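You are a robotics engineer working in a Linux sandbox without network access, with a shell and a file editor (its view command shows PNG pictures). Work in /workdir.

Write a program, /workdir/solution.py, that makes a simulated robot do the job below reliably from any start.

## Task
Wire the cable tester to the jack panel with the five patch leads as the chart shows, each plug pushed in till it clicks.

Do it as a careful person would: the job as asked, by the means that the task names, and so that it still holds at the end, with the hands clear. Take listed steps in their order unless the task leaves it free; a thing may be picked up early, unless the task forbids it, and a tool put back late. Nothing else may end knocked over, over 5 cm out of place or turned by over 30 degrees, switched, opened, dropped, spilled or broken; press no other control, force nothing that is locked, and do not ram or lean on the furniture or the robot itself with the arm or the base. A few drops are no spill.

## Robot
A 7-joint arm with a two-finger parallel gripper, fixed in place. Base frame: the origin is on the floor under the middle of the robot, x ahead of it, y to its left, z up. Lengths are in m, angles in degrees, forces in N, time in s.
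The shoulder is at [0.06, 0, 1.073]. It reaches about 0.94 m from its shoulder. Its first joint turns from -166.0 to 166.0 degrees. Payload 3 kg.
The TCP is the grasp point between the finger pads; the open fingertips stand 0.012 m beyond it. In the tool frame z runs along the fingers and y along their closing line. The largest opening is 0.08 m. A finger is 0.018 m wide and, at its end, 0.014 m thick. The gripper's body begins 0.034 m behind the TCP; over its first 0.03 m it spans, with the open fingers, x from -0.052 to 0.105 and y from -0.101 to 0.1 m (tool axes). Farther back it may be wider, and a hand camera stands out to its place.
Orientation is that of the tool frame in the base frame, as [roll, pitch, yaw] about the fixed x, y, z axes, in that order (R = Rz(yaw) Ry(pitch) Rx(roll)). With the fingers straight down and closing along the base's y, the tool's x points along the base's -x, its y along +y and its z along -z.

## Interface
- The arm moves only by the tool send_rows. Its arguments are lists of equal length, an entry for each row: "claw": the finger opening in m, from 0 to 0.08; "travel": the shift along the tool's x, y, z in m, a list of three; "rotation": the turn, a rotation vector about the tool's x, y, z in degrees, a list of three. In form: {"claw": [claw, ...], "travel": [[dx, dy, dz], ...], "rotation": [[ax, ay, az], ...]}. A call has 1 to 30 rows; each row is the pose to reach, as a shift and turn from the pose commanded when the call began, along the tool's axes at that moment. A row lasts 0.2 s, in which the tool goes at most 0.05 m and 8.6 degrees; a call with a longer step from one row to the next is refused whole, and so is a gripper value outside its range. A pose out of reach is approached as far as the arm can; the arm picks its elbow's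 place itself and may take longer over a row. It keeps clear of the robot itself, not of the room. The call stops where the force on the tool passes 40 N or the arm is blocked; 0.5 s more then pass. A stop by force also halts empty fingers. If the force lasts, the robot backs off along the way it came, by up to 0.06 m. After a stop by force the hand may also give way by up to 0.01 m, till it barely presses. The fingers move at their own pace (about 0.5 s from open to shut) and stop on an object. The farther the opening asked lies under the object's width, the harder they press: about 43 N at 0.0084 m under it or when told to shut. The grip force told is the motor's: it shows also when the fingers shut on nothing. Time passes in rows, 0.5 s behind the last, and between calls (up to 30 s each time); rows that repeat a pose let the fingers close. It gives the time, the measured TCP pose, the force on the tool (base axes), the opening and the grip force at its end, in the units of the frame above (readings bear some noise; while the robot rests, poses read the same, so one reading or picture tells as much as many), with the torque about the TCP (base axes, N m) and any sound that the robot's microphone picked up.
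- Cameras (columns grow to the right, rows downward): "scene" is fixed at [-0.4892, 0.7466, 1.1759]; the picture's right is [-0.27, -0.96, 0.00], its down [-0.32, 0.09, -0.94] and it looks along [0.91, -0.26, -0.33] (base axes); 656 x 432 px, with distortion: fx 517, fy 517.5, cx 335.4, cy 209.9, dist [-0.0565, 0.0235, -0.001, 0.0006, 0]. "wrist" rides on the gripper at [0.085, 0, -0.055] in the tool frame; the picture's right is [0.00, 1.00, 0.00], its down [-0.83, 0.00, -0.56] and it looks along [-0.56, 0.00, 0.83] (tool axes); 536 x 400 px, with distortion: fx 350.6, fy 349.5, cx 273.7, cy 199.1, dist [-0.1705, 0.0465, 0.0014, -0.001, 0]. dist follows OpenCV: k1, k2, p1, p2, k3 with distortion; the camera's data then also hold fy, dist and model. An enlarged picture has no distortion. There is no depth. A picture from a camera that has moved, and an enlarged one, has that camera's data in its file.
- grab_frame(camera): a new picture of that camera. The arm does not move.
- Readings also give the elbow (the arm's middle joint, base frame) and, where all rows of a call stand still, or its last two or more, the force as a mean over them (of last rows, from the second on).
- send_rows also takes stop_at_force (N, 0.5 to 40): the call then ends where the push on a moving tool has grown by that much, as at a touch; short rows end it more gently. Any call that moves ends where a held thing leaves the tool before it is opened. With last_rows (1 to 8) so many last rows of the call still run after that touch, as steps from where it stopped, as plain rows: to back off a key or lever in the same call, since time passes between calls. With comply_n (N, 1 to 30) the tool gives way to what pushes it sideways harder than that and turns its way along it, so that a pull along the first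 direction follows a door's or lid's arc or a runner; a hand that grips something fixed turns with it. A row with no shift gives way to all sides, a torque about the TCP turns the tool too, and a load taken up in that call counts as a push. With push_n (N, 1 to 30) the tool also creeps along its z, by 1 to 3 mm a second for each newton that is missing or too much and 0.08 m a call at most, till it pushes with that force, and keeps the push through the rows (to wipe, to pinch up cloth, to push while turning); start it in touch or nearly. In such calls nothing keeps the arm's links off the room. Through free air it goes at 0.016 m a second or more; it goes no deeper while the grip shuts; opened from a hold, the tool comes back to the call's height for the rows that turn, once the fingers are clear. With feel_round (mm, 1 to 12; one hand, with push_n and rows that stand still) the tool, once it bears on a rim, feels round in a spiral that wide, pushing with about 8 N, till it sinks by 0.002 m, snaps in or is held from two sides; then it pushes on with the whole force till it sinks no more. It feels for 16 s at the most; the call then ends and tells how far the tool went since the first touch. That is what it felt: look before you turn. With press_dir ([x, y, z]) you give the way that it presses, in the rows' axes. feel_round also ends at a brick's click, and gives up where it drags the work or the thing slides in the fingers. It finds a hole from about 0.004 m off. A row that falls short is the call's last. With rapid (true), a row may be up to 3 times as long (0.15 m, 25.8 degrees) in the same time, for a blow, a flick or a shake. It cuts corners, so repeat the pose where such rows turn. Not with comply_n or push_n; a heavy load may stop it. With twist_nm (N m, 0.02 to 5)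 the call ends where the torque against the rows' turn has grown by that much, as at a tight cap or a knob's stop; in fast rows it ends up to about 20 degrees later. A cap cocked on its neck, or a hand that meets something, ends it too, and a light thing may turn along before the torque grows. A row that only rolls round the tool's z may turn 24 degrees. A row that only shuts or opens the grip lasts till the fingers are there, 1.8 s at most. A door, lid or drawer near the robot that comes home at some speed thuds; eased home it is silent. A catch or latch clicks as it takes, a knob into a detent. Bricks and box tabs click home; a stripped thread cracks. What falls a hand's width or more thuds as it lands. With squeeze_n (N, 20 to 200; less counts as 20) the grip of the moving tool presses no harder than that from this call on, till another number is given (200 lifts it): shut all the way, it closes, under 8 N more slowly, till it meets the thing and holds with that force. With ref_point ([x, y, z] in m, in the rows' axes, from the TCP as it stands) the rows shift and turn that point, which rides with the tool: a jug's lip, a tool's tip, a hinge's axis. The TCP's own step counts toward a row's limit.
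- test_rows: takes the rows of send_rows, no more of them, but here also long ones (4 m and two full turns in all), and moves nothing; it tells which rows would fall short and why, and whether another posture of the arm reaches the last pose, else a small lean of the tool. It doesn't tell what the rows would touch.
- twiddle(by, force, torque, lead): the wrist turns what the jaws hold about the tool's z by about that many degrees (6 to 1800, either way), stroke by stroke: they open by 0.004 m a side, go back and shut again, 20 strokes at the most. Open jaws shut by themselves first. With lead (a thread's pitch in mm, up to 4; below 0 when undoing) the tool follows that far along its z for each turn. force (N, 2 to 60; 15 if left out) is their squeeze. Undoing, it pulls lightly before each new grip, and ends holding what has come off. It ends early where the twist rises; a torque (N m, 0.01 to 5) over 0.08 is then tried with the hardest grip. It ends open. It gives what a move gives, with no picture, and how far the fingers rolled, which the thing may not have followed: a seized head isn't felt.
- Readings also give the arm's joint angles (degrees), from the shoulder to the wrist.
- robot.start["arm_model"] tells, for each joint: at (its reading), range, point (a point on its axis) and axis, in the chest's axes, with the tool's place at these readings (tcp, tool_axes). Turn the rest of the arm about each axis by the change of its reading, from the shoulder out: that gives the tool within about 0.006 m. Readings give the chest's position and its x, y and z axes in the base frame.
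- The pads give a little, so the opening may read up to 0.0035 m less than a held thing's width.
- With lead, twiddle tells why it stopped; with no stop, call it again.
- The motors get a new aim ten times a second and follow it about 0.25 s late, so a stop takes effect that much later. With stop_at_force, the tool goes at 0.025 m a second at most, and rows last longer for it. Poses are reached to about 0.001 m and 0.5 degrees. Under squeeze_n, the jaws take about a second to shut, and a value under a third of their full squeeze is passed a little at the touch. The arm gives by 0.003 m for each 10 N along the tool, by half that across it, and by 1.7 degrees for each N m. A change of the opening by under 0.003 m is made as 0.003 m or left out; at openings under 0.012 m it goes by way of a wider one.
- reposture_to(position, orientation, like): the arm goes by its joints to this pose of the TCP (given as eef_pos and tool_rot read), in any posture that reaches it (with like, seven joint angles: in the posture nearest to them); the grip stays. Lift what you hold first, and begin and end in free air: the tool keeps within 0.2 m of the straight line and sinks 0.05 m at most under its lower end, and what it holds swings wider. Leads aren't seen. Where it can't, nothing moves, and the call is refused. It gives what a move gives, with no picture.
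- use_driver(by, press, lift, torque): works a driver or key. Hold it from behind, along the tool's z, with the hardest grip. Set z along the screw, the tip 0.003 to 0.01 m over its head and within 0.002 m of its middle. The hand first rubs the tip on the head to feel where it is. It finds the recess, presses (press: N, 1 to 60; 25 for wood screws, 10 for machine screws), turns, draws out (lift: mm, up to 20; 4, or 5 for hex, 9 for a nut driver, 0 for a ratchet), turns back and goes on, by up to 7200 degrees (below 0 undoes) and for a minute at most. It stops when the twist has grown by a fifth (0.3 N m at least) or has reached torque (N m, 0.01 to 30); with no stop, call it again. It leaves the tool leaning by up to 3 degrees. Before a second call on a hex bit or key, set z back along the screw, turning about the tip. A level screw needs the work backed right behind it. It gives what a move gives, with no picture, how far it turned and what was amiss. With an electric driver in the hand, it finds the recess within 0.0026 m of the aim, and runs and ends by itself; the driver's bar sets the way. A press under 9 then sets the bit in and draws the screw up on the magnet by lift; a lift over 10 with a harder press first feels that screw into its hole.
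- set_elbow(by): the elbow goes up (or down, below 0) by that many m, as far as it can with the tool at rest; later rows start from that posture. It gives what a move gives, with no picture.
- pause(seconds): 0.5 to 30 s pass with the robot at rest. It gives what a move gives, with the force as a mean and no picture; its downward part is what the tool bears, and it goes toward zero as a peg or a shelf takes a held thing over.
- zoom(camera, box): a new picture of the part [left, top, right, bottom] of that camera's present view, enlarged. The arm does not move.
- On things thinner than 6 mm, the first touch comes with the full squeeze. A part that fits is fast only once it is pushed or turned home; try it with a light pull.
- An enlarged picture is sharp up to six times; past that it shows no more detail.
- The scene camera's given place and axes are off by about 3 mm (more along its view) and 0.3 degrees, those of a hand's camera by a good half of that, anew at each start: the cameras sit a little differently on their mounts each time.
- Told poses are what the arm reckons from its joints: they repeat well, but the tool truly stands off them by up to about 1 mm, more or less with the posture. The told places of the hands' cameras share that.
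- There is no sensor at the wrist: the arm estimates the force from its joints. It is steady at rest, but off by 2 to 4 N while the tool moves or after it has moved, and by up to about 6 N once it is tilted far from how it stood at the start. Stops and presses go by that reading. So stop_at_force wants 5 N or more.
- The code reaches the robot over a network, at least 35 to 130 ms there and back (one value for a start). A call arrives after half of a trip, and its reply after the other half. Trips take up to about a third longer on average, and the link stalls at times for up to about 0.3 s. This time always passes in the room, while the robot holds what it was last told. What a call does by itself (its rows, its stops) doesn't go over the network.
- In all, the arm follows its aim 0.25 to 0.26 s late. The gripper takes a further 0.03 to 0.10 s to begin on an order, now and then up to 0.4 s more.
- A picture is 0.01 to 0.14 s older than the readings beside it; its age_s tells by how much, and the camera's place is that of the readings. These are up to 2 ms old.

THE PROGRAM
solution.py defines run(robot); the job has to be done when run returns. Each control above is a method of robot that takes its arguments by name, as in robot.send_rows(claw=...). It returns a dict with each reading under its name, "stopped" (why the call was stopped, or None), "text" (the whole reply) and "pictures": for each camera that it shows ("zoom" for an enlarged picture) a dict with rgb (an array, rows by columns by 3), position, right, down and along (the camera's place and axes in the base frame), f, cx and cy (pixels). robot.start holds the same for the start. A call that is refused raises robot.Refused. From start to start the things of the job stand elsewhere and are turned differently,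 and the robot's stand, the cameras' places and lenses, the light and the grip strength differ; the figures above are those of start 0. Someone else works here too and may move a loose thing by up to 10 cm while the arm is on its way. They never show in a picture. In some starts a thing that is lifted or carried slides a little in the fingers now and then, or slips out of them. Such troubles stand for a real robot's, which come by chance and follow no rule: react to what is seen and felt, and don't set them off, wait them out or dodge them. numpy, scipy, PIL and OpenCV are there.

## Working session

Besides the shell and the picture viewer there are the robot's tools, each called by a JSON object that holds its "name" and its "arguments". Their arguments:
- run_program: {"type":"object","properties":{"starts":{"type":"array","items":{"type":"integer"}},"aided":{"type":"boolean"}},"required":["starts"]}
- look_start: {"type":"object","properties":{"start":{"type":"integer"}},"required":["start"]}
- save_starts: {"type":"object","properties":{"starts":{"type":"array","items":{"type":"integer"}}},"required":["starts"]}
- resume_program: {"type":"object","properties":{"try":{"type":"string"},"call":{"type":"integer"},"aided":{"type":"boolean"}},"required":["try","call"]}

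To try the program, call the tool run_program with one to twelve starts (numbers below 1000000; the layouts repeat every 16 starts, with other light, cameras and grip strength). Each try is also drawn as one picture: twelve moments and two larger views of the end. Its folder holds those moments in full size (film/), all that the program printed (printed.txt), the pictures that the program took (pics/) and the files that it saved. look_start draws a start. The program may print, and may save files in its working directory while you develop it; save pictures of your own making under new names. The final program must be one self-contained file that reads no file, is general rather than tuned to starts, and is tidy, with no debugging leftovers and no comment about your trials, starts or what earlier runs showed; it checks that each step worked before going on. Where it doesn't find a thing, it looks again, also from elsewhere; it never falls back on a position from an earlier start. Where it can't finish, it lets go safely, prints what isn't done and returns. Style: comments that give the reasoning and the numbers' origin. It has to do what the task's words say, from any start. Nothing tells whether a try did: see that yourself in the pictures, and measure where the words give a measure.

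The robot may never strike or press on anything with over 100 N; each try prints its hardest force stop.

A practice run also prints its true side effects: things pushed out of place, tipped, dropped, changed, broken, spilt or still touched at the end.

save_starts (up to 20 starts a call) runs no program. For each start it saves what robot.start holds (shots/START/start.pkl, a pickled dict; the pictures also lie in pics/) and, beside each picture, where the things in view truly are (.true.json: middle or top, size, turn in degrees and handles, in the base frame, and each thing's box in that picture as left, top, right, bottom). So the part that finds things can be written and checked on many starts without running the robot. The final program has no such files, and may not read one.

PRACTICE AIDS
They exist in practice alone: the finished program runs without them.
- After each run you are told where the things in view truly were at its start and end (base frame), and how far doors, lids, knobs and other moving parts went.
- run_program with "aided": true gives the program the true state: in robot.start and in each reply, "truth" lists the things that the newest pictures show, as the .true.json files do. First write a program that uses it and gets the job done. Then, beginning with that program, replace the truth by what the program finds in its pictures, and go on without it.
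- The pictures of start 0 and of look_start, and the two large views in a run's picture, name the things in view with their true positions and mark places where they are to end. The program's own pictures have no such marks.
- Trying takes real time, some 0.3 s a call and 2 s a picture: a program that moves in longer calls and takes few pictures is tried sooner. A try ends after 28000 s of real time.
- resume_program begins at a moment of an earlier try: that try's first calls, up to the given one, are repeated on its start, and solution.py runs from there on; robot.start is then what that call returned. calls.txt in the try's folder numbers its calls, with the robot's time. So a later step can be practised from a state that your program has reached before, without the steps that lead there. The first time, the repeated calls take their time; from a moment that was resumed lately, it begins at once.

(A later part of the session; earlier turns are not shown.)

```bash
cd /workdir; f(){ echo "== $1"; grep -B$2 -A$3 "$4" runs/021_start$1/log.txt | grep -v STOPPED.*'changed by' | cut -c1-${5:-200}; }; f 1 5 0 "did not click"; f 1 9 0 "cannot be"; f 2 4 3 "out of reach"; f 6 6 0 "did not click"; f 6 3 0 "came down"; f 7 3 0 "came down"; f 8 3 0 "came down" 300; echo; tail -n 100 runs/021_start5/log.txt | head -14 | cut -c1-200
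```

```text
== 1
[265s #34 c150]   w 0.0134 F 42.8 rise 1.0
[273s #35 c156]   in hand [-6.7  0.8 -0.4] tilt 90 yaw 1 w 0.0134
[278s #35 c157]   push 25 4 False [26.9  0.7  0.7] [92, 38, -21, 124, 47, 0, -14] t: 278.1; eef_pos: [0.334, 0.5341, 0.7956]; tool_rot: [-179.7, 23.4, -135.2]; wrist_force: [-2.4, 0.9, 3.2]; mean forc
[279s #36 c159]   in hand [-6.4  0.4 -0.2] tilt 92 yaw 1 w 0.0134
[284s #36 c160]   push 30 8 False [27.   0.2  1.1] [92, 37, -21, 124, 47, 0, -14] t: 284.3; eef_pos: [0.334, 0.534, 0.7958]; tool_rot: [-179.8, 23.2, -135.0]; wrist_force: [-2.5, -1.1, 3.7]; mean forc
[286s #36 c161] PRINT Trying again, as the white plug did not click into the tester.
== 1
[623s #65 c333]  set down [-135, 118, -28]
[638s #68 c343] survey 3 seated gP gT wP wT rP rT bP bT  | y[-134,105]h171 y[-78,38]h174
[652s #69 c347]  close yellow sc 0.87 moved [1.  0.2] err [ 0.2  0.3 -1.5] -1 size [0.014, 0.013, 0.051] tilt 90 [0.74, 0.756]
[652s #69 c347]  take yellow 0 25 skew 30  twist 169
[662s #69 c355]   w 0.0137 F 43.4 rise 1.2
[662s #69 c355]  lay panel 1.0 0.34
[689s #70 c365]   in hand [ 0.7  0.2 -0.2] tilt 90 yaw 0 w 0.0134
[694s #70 c366]   push 25 4 True [23.8 -0.5  1.1] [45, 31, -7, 133, -37, -10, 32] 
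[733s #77 c383] survey 7 seated gP gT wP wT rP rT bP yP  | y[-42,128]h-137
[733s #77 c383] PRINT Trying again, as the yellow plug cannot be gripped where it lies.
== 2
[478s #46 c250]   push 25 4 True [24.9 -1.7  0.2] [-44, 26, 21, 152, -7, -18, -20] 
[495s #49 c260] survey 3 seated wT wP gT gP rT rP yP  | y[-124,56]h43 b[-66,-426]h167 b[-52,-371]h167
[503s #50 c263]  close yellow sc 0.9 moved [-0.   1.1] err [ 1.2  1.5 -0.5] 2 size [0.014, 0.013, 0.051] tilt 90 [0.74, 0.754]
[503s #50 c263]  take yellow 0 25 skew 0  twist 32
[506s #50 c266] PRINT Trying again, as the yellow plug is out of reach.
[519s #53 c276] survey 3 seated wT wP gT gP rT rP yP  | y[-125,56]h43 b[-65,-426]h167 b[-51,-371]h167
[528s #54 c279]  close yellow sc 0.9 moved [-0.5 -0.5] err [ 0.9  0.7 -0.5] 0 size [0.014, 0.013, 0.051] tilt 90 [0.74, 0.754]
[528s #54 c279]  take yellow 0 25 skew 0  twist 30
== 6
[169s #20 c94]   short [ -0.   6. -47.] 0 [164, -35, -110, 152, 66, -33, -73]
[170s #20 c95]   short [ -0.   7. -45.] 0 [164, -35, -111, 152, 65, -33, -72]
[170s #20 c96]   short [ -1.   7. -43.] -1 [164, -35, -111, 152, 66, -32, -73]
[170s #21 c97]   in hand [-4.   0.9  0.5] tilt 90 yaw 1 w 0.0138
[183s #21 c98]   push 30 8 False [ 6.4 -0.7  0.9] [164, -35, -112, 151, 66, -31, -74] t: 183.0; eef_pos: [0.3898, 0.2995, 0.8384]; tool_rot: [178.0, 25.0, -134.9]; wrist_force: [0.1, 0.5, -3.0]; mean 
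[184s #21 c99]   short [-11.  -1. -44.] -1 [164, -36, -111, 150, 67, -32, -76]
[184s #21 c99] PRINT Trying again, as the white plug did not click into the tester.
== 6
[539s #54 c288] survey 3 seated wP wT rT rP gP gT bT  | y[-57,140]h165 y[-41,193]h165 b[-107,-268]h-56
[548s #55 c291]  close blue sc 0.93 moved [ 0.1 -0.7] err [-0.1 -0.4 -1.5] -2 size [0.014, 0.013, 0.051] tilt 83 [0.738, 0.758]
[548s #55 c291]  take blue 0 25 skew 0  twist -23
[558s #55 c297] PRINT Trying again, as a finger came down on something beside the blue plug.
== 7
[210s #25 c110]  close white sc 0.83 moved [-0.9 -0.6] err [-1.3 -0.1  0.5] 0 size [0.014, 0.013, 0.051] tilt 90 [0.74, 0.753]
[210s #25 c110]  take white 0 25 skew 0  twist 43
[216s #25 c115]   short [-0.  0. -9.] 0 [164, -56, -111, 157, 60, -33, -125]
[216s #25 c115] PRINT Trying again, as a finger came down on something beside the white plug.
== 8
[650s #63 c340]  close grey sc 0.93 moved [2. 1.] err [ 2.  -0.   0.5] 1 size [0.014, 0.013, 0.051] tilt 90 [0.74, 0.753]
[655s #64 c343]  close grey sc 0.94 moved [-2.4 -0.2] err [-0.4 -0.3  0.5] -1 size [0.014, 0.013, 0.051] tilt 90 [0.74, 0.753]
[655s #64 c343]  take grey 0 25 skew -15  twist 32
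[665s #64 c349] PRINT Trying again, as a finger came down on something beside the grey plug.

[459s #49 c254]  take blue 0 25 skew 30  twist -99
[469s #49 c263]   w 0.0137 F 35.9 rise 0.9
[469s #49 c263]  lay tester -1.0 0.28
[494s #50 c272]   in hand [5.4 0.  0.4] tilt 90 yaw 1 w 0.0133
[498s #50 c273]   push 25 4 True [19.2 -0.2  0.7] [79, 27, -29, 138, 118, 10, -107] 
[512s #53 c282] survey 3 seated wP wT gT gP yP yT bT  | r[90,295]h148 r[119,343]h146 b[-106,-297]h-62
[519s #54 c285]  close blue sc 0.94 moved [-1.2  1.2] err [-0.3 -0.4  0.5] 0 size [0.014, 0.013, 0.051] tilt 90 [0.74, 0.753]
[519s #54 c285]  take blue 0 25 skew 0  twist -21
[531s #54 c294]   w 0.0137 F 36.2 rise 1.2
[538s #55 c299]   in hand [ 0.3  0.2 -0.4] tilt 90 yaw 0 w 0.0137
[543s #55 c300]   push 25 4 True [24.2 -0.4  1.6] [-51, 51, 48, 123, -69, 16, 3] 
[557s #58 c309] survey 3 seated wP wT gT gP yP yT bT bP  | r[90,296]h148 r[120,344]h146
[565s #59 c312]  close red sc 0.87 moved [0. 0.] err [-2.1  1.1  0.5] 0 size [0.014, 0.013, 0.051] tilt 90 [0.74, 0.753]
[565s #59 c312]  take red 0 25 skew 0  twist 120
```

```bash
cd /workdir && wc -l dev/p*.py && cat dev/p1_geom.py dev/p2_arm.py
```

```text
  197 dev/p1_geom.py
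  223 dev/p2_arm.py
  104 dev/p3_boxes.py
   70 dev/p4_plan.py
  215 dev/p5_see.py
  105 dev/p6_chart.py
  231 dev/p7_choose.py
  339 dev/p8_job.py
 1484 total
import collections
import itertools

import cv2
import numpy as np
from scipy import ndimage
from scipy.optimize import least_squares, linear_sum_assignment
from scipy.spatial.transform import Rotation

UP = np.array([0.0, 0.0, 1.0])
GRAIN = 12.0  # grey levels added before a ratio, so that dark noise is no edge


# ---------------------------------------------------------------- geometry

def unit(v):
    v = np.asarray(v, float)
    return v / np.linalg.norm(v, axis=-1, keepdims=True)


def wrap(angle):
    """An angle in degrees, brought into -180..180."""
    return (angle + 180.0) % 360.0 - 180.0


def level(heading):
    """The horizontal unit vector with this heading."""
    return np.array([np.cos(np.radians(heading)), np.sin(np.radians(heading)), 0.0])


def heading_of(v):
    return float(np.degrees(np.arctan2(v[1], v[0])))


def turned(heading, pitch=0.0, roll=0.0):
    """Axes (x ahead, y left, z up) at a heading; a positive pitch raises x."""
    return Rotation.from_euler("ZYX", [heading, -pitch, roll], degrees=True).as_matrix()


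def tool_axes(heading, tilt=0.0, roll=0.0):
    """The hand pointing down, its camera trailing behind `heading`.

    A positive tilt swings the fingertips forward, so the hand leans back.
    """
    return turned(heading, 0.0, roll) @ turned(0.0, tilt) @ np.diag([-1.0, 1.0, -1.0])


def grid(*ranges):
    """All combinations of the values in `ranges`, one to a row."""
    return np.stack(np.meshgrid(*ranges, indexing="ij"), -1).reshape(-1, len(ranges))


def span(half, step):
    """Values from -half to half, zero among them."""
    n = int(round(half / step))
    return np.arange(-n, n + 1) * step


def along(a, b, n):
    """n points spread evenly from a to b."""
    return np.linspace(np.asarray(a, float), np.asarray(b, float), n)


class View:
    """A picture with its camera model; `shift` corrects the camera's place."""

    def __init__(self, picture, shift=(0.0, 0.0, 0.0)):
        self.rgb = np.ascontiguousarray(picture["rgb"])
        self.origin = np.asarray(picture["position"], float) + shift
        self.axes = np.array([picture["right"], picture["down"], picture["along"]], float)
        self.focal = np.array([picture["f"], picture.get("fy", picture["f"])], float)
        self.centre = np.array([picture["cx"], picture["cy"]], float)
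        self.dist = np.asarray(picture.get("dist", np.zeros(5)), float)
        self.size = np.array(self.rgb.shape[1::-1])
        self.colour = cv2.GaussianBlur(self.rgb.astype(np.float32), (0, 0), 0.7)
        self.grey = self.colour.mean(2)
        # On a log scale an edge has the same contrast in light and in shade.
        self.bright = np.log(self.grey + GRAIN)

    def project(self, points):
        c = (np.asarray(points, float) - self.origin) @ self.axes.T
        depth = np.maximum(c[..., 2], 1e-6)
        x, y = c[..., 0] / depth, c[..., 1] / depth
        k1, k2, p1, p2, k3 = self.dist
        # Far outside the picture the lens polynomial would fold back into it.
        r2 = np.minimum(x * x + y * y, 1.5)
        radial = 1 + r2 * (k1 + r2 * (k2 + r2 * k3))
        xy = np.clip(x * y, -1.0, 1.0)
        u = x * radial + 2 * p1 * xy + p2 * (r2 + 2 * np.minimum(x * x, 1.5))
        v = y * radial + 2 * p2 * xy + p1 * (r2 + 2 * np.minimum(y * y, 1.5))
        return np.stack([u, v], -1) * self.focal + self.centre

    def ray(self, pixels):
        pixels = np.asarray(pixels, float)
        matrix = np.array([[self.focal[0], 0, self.centre[0]],
                           [0, self.focal[1], self.centre[1]], [0, 0, 1.0]])
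        flat = cv2.undistortPoints(pixels.reshape(-1, 1, 2), matrix, self.dist)
        return flat.reshape(pixels.shape) @ self.axes[:2] + self.axes[2]

    def at_height(self, pixels, z):
        d = self.ray(pixels)
        return self.origin + d * (z - self.origin[2]) / d[..., 2:]

    def shows(self, pixels, margin=2):
        return ((pixels >= margin) & (pixels <= self.size - 1 - margin)).all(-1)

    def sample(self, layer, pixels):
        """A layer's values at any array of pixels, interpolated."""
        flat = np.clip(pixels.reshape(-1, 2), -5, 5000).astype(np.float32)
        # remap takes at most 32767 columns, so the list is folded into rows.
        folded = np.resize(flat, (len(flat) // 1024 + 1, 1024, 2))
        values = cv2.remap(layer, folded, None, cv2.INTER_LINEAR,
                           borderMode=cv2.BORDER_REPLICATE)
        values = values.reshape(-1, *layer.shape[2:])[:len(flat)]
        return values.reshape(*pixels.shape[:-1], *layer.shape[2:])


# ------------------------------------------------------------ edge fitting

class Outline:
    """Points on a thing's edges, in its own axes.

    Each has a tangent and a direction across the edge, toward the bright side
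    where one side is known to be brighter.
    """

    def __init__(self, segments, spacing):
        points, tangents, across, group = [], [], [], []
        for index, (a, b, side) in enumerate(segments):
            step = np.subtract(b, a)
            n = max(2, int(round(np.linalg.norm(step) / spacing)))
            points.append(along(a, b, n))
            tangents.append(np.tile(unit(step), (n, 1)))
            across.append(np.tile(unit(side), (n, 1)))
            group += [index] * n
        self.points, self.tangents, self.across = map(np.vstack, (points, tangents, across))
        self.group = np.array(group)

    def seen_in(self, view, origin, axes):
        """The points' pixels and the edges' unit normals there."""
        world = origin + self.points @ axes.T
        pixels = view.project(world)
        tangent = unit(view.project(world + 1e-4 * self.tangents @ axes.T) - pixels + 1e-12)
        normal = np.stack([-tangent[:, 1], tangent[:, 0]], -1)
        side = view.project(world + 1e-4 * self.across @ axes.T) - pixels
        return pixels, normal * np.where((normal * side).sum(1) < 0, -1.0, 1.0)[:, None]


def find_edges(view, pixels, normals, reach, least):
    """Where, within `reach` pixels along each normal, the picture brightens most.

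    `least` is the smallest relative step that counts. The place itself comes
    from the plain values, as a log scale would pull it toward the dark side.
    """
    steps = span(reach + 1.5, 0.5)
    profile = view.sample(view.grey, pixels[:, None] + normals[:, None] * steps[:, None])
    slope = profile[:, 4:] - profile[:, :-4]
    best = np.argmax(slope[:, 1:-1], 1) + 1
    rows = np.arange(len(pixels))
    before, peak, after = (slope[rows, best + k] for k in (-1, 0, 1))
    good = (peak > least * (profile[rows, best] + GRAIN)) & (peak >= before) & (peak >= after)
    fine = np.clip(0.5 * (before - after) / (before - 2 * peak + after - 1e-9), -0.5, 0.5)
    return (pixels + normals * (steps[best + 2] + 0.5 * fine)[:, None],
            good & view.shows(pixels, reach + 2))


def fit_outline(view, outline, pose_of, start, spread, reaches, usable=None, least=0.12):
    """Move an outline onto the picture's edges.

    pose_of turns the parameters into (origin, axes); `spread` is how far each
    may be expected to lie from `start`. Returns the parameters and, for each
    point, whether it ended within 0.7 pixels of an edge.
    """
    start, spread = np.asarray(start, float), np.asarray(spread, float)
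    scaled = np.zeros(len(start))
    for reach in reaches:
        pixels, normals = outline.seen_in(view, *pose_of(start + scaled * spread))
        edges, good = find_edges(view, pixels, normals, reach, least)
        if usable is not None:
            good &= usable

        def misses(s):
            origin, axes = pose_of(start + s * spread)
            return ((view.project(origin + outline.points @ axes.T) - edges) * normals).sum(1)

        scaled = least_squares(lambda s: np.r_[misses(s)[good], 0.3 * s], scaled, loss="cauchy",
                               f_scale=max(0.3, reach / 6), diff_step=None, max_nfev=20).x
    return start + scaled * spread, good & (np.abs(misses(scaled)) < 0.7)


def edge_scores(view, outline, origins, axes, width):
    """How well the outline lies on brightening edges, for many origins at once."""
    _, normals = outline.seen_in(view, origins.mean(0), axes)
    pixels = view.project(origins[:, None] + outline.points @ axes.T)
    step = (view.sample(view.bright, pixels + width * normals)
            - view.sample(view.bright, pixels - width * normals))
    return (np.clip(step, -0.4, 0.4) * view.shows(pixels)).mean(1)


# ----------------------------------------------------------------- the arm

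SHOULDER = np.array([0.06, 0.0, 1.073])
CAMERA_PLACE = np.array([0.085, 0.0, -0.055])  # tool axes, from the robot's data
CAMERA_SLANT = 34.3                            # degrees between its view and the fingers
OPEN = 0.08
# From the arm's model: the wrist's centre lies 0.207 m behind the TCP and gets
# 0.79 m from the shoulder. The twist is the last joint's range, less a margin.
WRIST_BACK, WRIST_REACH = 0.207, 0.79
TWIST_RANGE = (-112.0, 205.0)


class Trouble(Exception):
    """A step did not work out; the message says which."""


class Pose:
    """A pose of the hand. Its heading is never wrapped, so it also tells the
    way round that the wrist has to turn."""

    def __init__(self, position, heading, tilt=0.0, roll=0.0):
        self.position = np.array(position, float)
        self.heading, self.tilt, self.roll = float(heading), float(tilt), float(roll)

    @property
    def axes(self):
        return tool_axes(self.heading, self.tilt, self.roll)

    @property
    def twist(self):
        """The heading against the arm's own; the last joint follows this."""
        return self.heading - heading_of(self.position - SHOULDER)

    @property
    def reach_left(self):
        """How much farther the arm could stretch; none where the wrist cannot turn so."""
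        if not TWIST_RANGE[0] < self.twist < TWIST_RANGE[1]:
            return -np.inf
        return WRIST_REACH - np.linalg.norm(self.position - WRIST_BACK * self.axes[:, 2] - SHOULDER)

    def unwound(self):
        """The same pose with the heading that lies best in the wrist's range."""
        off = self.twist - np.mean(TWIST_RANGE)
        return Pose(self.position, self.heading + wrap(off) - off, self.tilt, self.roll)

    def pulled_in(self, nearest, farthest):
        """The pose moved, if need be, to between these distances from the robot's axis."""
        out = (self.position - SHOULDER) * (1, 1, 0)
        return self.shifted(unit(out) * np.clip(np.linalg.norm(out), nearest, farthest) - out)

    def shifted(self, by):
        return Pose(self.position + by, self.heading, self.tilt, self.roll)

    def at_height(self, z):
        return self.shifted((z - self.position[2]) * UP)

    def toward(self, other, share):
        mix = lambda a, b: a + share * (b - a)
        return Pose(mix(self.position, other.position), mix(self.heading, other.heading),
                    mix(self.tilt, other.tilt), mix(self.roll, other.roll))


def steps_between(a, b, step, turn):
    """Poses from a (left out) to b, at most `step` m and `turn` degrees apart."""
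    angle = abs(b.heading - a.heading) + abs(b.tilt - a.tilt) + abs(b.roll - a.roll)
    n = int(np.ceil(max(np.linalg.norm(b.position - a.position) / step, angle / turn, 1e-6)))
    return [a.toward(b, (k + 1) / n) for k in range(n)]


def round_the_base(a, b):
    """Way points from a to b on an arc round the robot, which a chord might graze."""
    polar = lambda p: np.array([np.hypot(*(p - SHOULDER)[:2]), heading_of(p - SHOULDER)])
    first, last = polar(a.position), polar(b.position)
    n = int(abs(last[1] - first[1]) // 15) + 1
    way = [a.toward(b, (k + 1) / n) for k in range(n)]
    for pose, (radius, bearing) in zip(way, along(first, last, n + 1)[1:]):
        pose.position[:2] = (SHOULDER + radius * level(bearing))[:2]
    return way


def camera_pose(target, heading, distance, tilt=0.0):
    """The pose from which the hand's camera looks straight at `target`."""
    axes = tool_axes(heading, tilt)
    slant = np.radians(CAMERA_SLANT)
    seen = CAMERA_PLACE + distance * np.array([-np.sin(slant), 0.0, np.cos(slant)])
    return Pose(target - axes @ seen, heading, tilt).unwound()


def bearing_of(point):
    return heading_of(point - SHOULDER)


class Arm:
    """The robot's controls, in terms of poses in the base frame."""

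    def __init__(self, robot):
        self.robot = robot
        self.pose = None
        self.camera_shift = np.zeros(3)  # tool axes
        self.take(robot.start)
        self.claw = min(self.width, OPEN)

    def take(self, reply):
        """Keep the readings of a reply."""
        self.reply = reply
        self.axes = Rotation.from_euler("xyz", reply["tool_rot"], degrees=True).as_matrix()
        self.force = np.array(reply["wrist_force"], float)
        self.width = float(reply["width"])
        position = np.array(reply["eef_pos"], float)
        heading, roll, dip = Rotation.from_matrix(
            self.axes @ np.diag([-1.0, 1.0, -1.0])).as_euler("ZXY", degrees=True)
        # The last joint says how many turns the heading holds.
        rough = heading_of(position - SHOULDER) - reply["joint angles"][6]
        self.pose = Pose(position, rough + wrap(heading - rough), -dip, roll)

    def rows(self, poses):
        travel = [(self.axes.T @ (p.position - self.pose.position)).tolist() for p in poses]
        rotation = [Rotation.from_matrix(self.axes.T @ p.axes).as_rotvec(degrees=True).tolist()
                    for p in poses]
        return {"claw": [self.claw] * len(poses), "travel": travel, "rotation": rotation}

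    def move(self, *way, step=0.04, turn=8.0, claw=None, **options):
        """Go through the poses of `way`. False if the arm was stopped or fell short."""
        if claw is not None:
            self.claw = claw
        poses = []
        for a, b in zip((self.pose,) + way, way):
            poses += steps_between(a, b, step, turn)
        while poses:
            # A rotation vector ends at half a turn, so a call stays well under that.
            n = sum(1 for _ in itertools.takewhile(
                lambda p: abs(p.heading - self.pose.heading) < 150, poses[:28]))
            part, poses = poses[:n], poses[n:]
            part = steps_between(self.pose, part[0], 0.048, 8.4) + part[1:]
            self.take(self.robot.send_rows(**self.rows(part), **options))
            if self.reply["stopped"] or not self.is_at(part[-1], 0.006, 3.0):
                return False
        return True

    def can_reach(self, *way):
        poses = []
        for a, b in zip((self.pose,) + way, way):
            poses += steps_between(a, b, 1.0, 80.0)
        return "every row is in reach" in self.robot.test_rows(**self.rows(poses))["text"]

    def travel(self, pose):
        """Go round the robot to a pose high over the bench."""
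        if not self.move(*round_the_base(self.pose, pose)):
            self.reposture(pose)

    def unwind(self):
        """At the jacks the wrist is almost straight, and the arm winds up its third
        and fifth joints there; left so, it would soon run into a joint's limit."""
        joints = self.reply["joint angles"]
        if max(abs(joints[2]), abs(joints[4])) > 35:
            self.reposture(self.pose)

    def reposture(self, pose):
        """Go to a pose by the joints, with the elbow up and the arm in one plane."""
        try:
            self.take(self.robot.reposture_to(
                position=pose.position.tolist(),
                orientation=Rotation.from_matrix(pose.axes).as_euler("xyz", degrees=True).tolist(),
                like=[bearing_of(pose.position), 0, 0, 130, 0, 50, -pose.twist]))
        except self.robot.Refused:
            pass  # the next step starts from where the hand stands, and checks its own end

    def push(self, direction, force, spiral):
        """Creep ahead and feel for a hole; True if something clicked."""
        self.take(self.robot.send_rows(**self.rows([self.pose] * 3), push_n=force, feel_round=spiral,
                                       press_dir=(self.axes.T @ direction).tolist()))
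        return self.heard_click()

    def heard_click(self):
        return "snap" in self.reply["text"]

    def is_at(self, pose, distance, angle):
        off = Rotation.from_matrix(self.axes.T @ pose.axes).magnitude()
        return (np.linalg.norm(pose.position - self.pose.position) < distance
                and np.degrees(off) < angle)

    def settle(self, pose, within=0.0005):
        """Take out the millimetre by which a move misses its pose."""
        for _ in range(2):
            if not self.is_at(pose, within, 0.4):
                self.move(pose)

    def set_claw(self, claw):
        self.claw = claw
        self.take(self.robot.send_rows(**self.rows([self.pose] * 3)))

    def look(self):
        picture = self.robot.grab_frame(camera="wrist")["pictures"]["wrist"]
        return View(picture, self.axes @ self.camera_shift)

    def enlarge(self, box):
        picture = self.robot.zoom(camera="wrist", box=[int(v) for v in box])["pictures"]["zoom"]
        return View(picture, self.axes @ self.camera_shift)

    def calibrate(self):
        """Find how the camera sits on its mount, from the fingers in its picture.

        Each black pad meets its grey finger in two straight edges that show
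        against any background (their places were measured in pictures).
        """
        edges = []
        for side in (-1, 1):
            back, top = side * (self.width / 2 + 0.00944), side * (self.width / 2 + 0.008)
            edges += [((0.0087, back, -0.0026), (0.0087, back, 0.0094), (0, side, 0)),
                      ((0.0047, top, -0.0046), (-0.0063, top, -0.0046), (0, side, 0))]
        outline, view = Outline(edges, 0.0005), self.look()
        offsets = grid(*[span(0.006, 0.00075)] * 3)
        scores = edge_scores(view, outline, self.pose.position + offsets @ self.axes.T,
                             self.axes, 2.0)
        offset, met = fit_outline(view, outline,
                                  lambda q: (self.pose.position + self.axes @ q, self.axes),
                                  offsets[scores.argmax()], [0.003] * 3, (4, 2, 2))
        if met.mean() < 0.85:
            return False
        self.camera_shift -= offset
        return True
```

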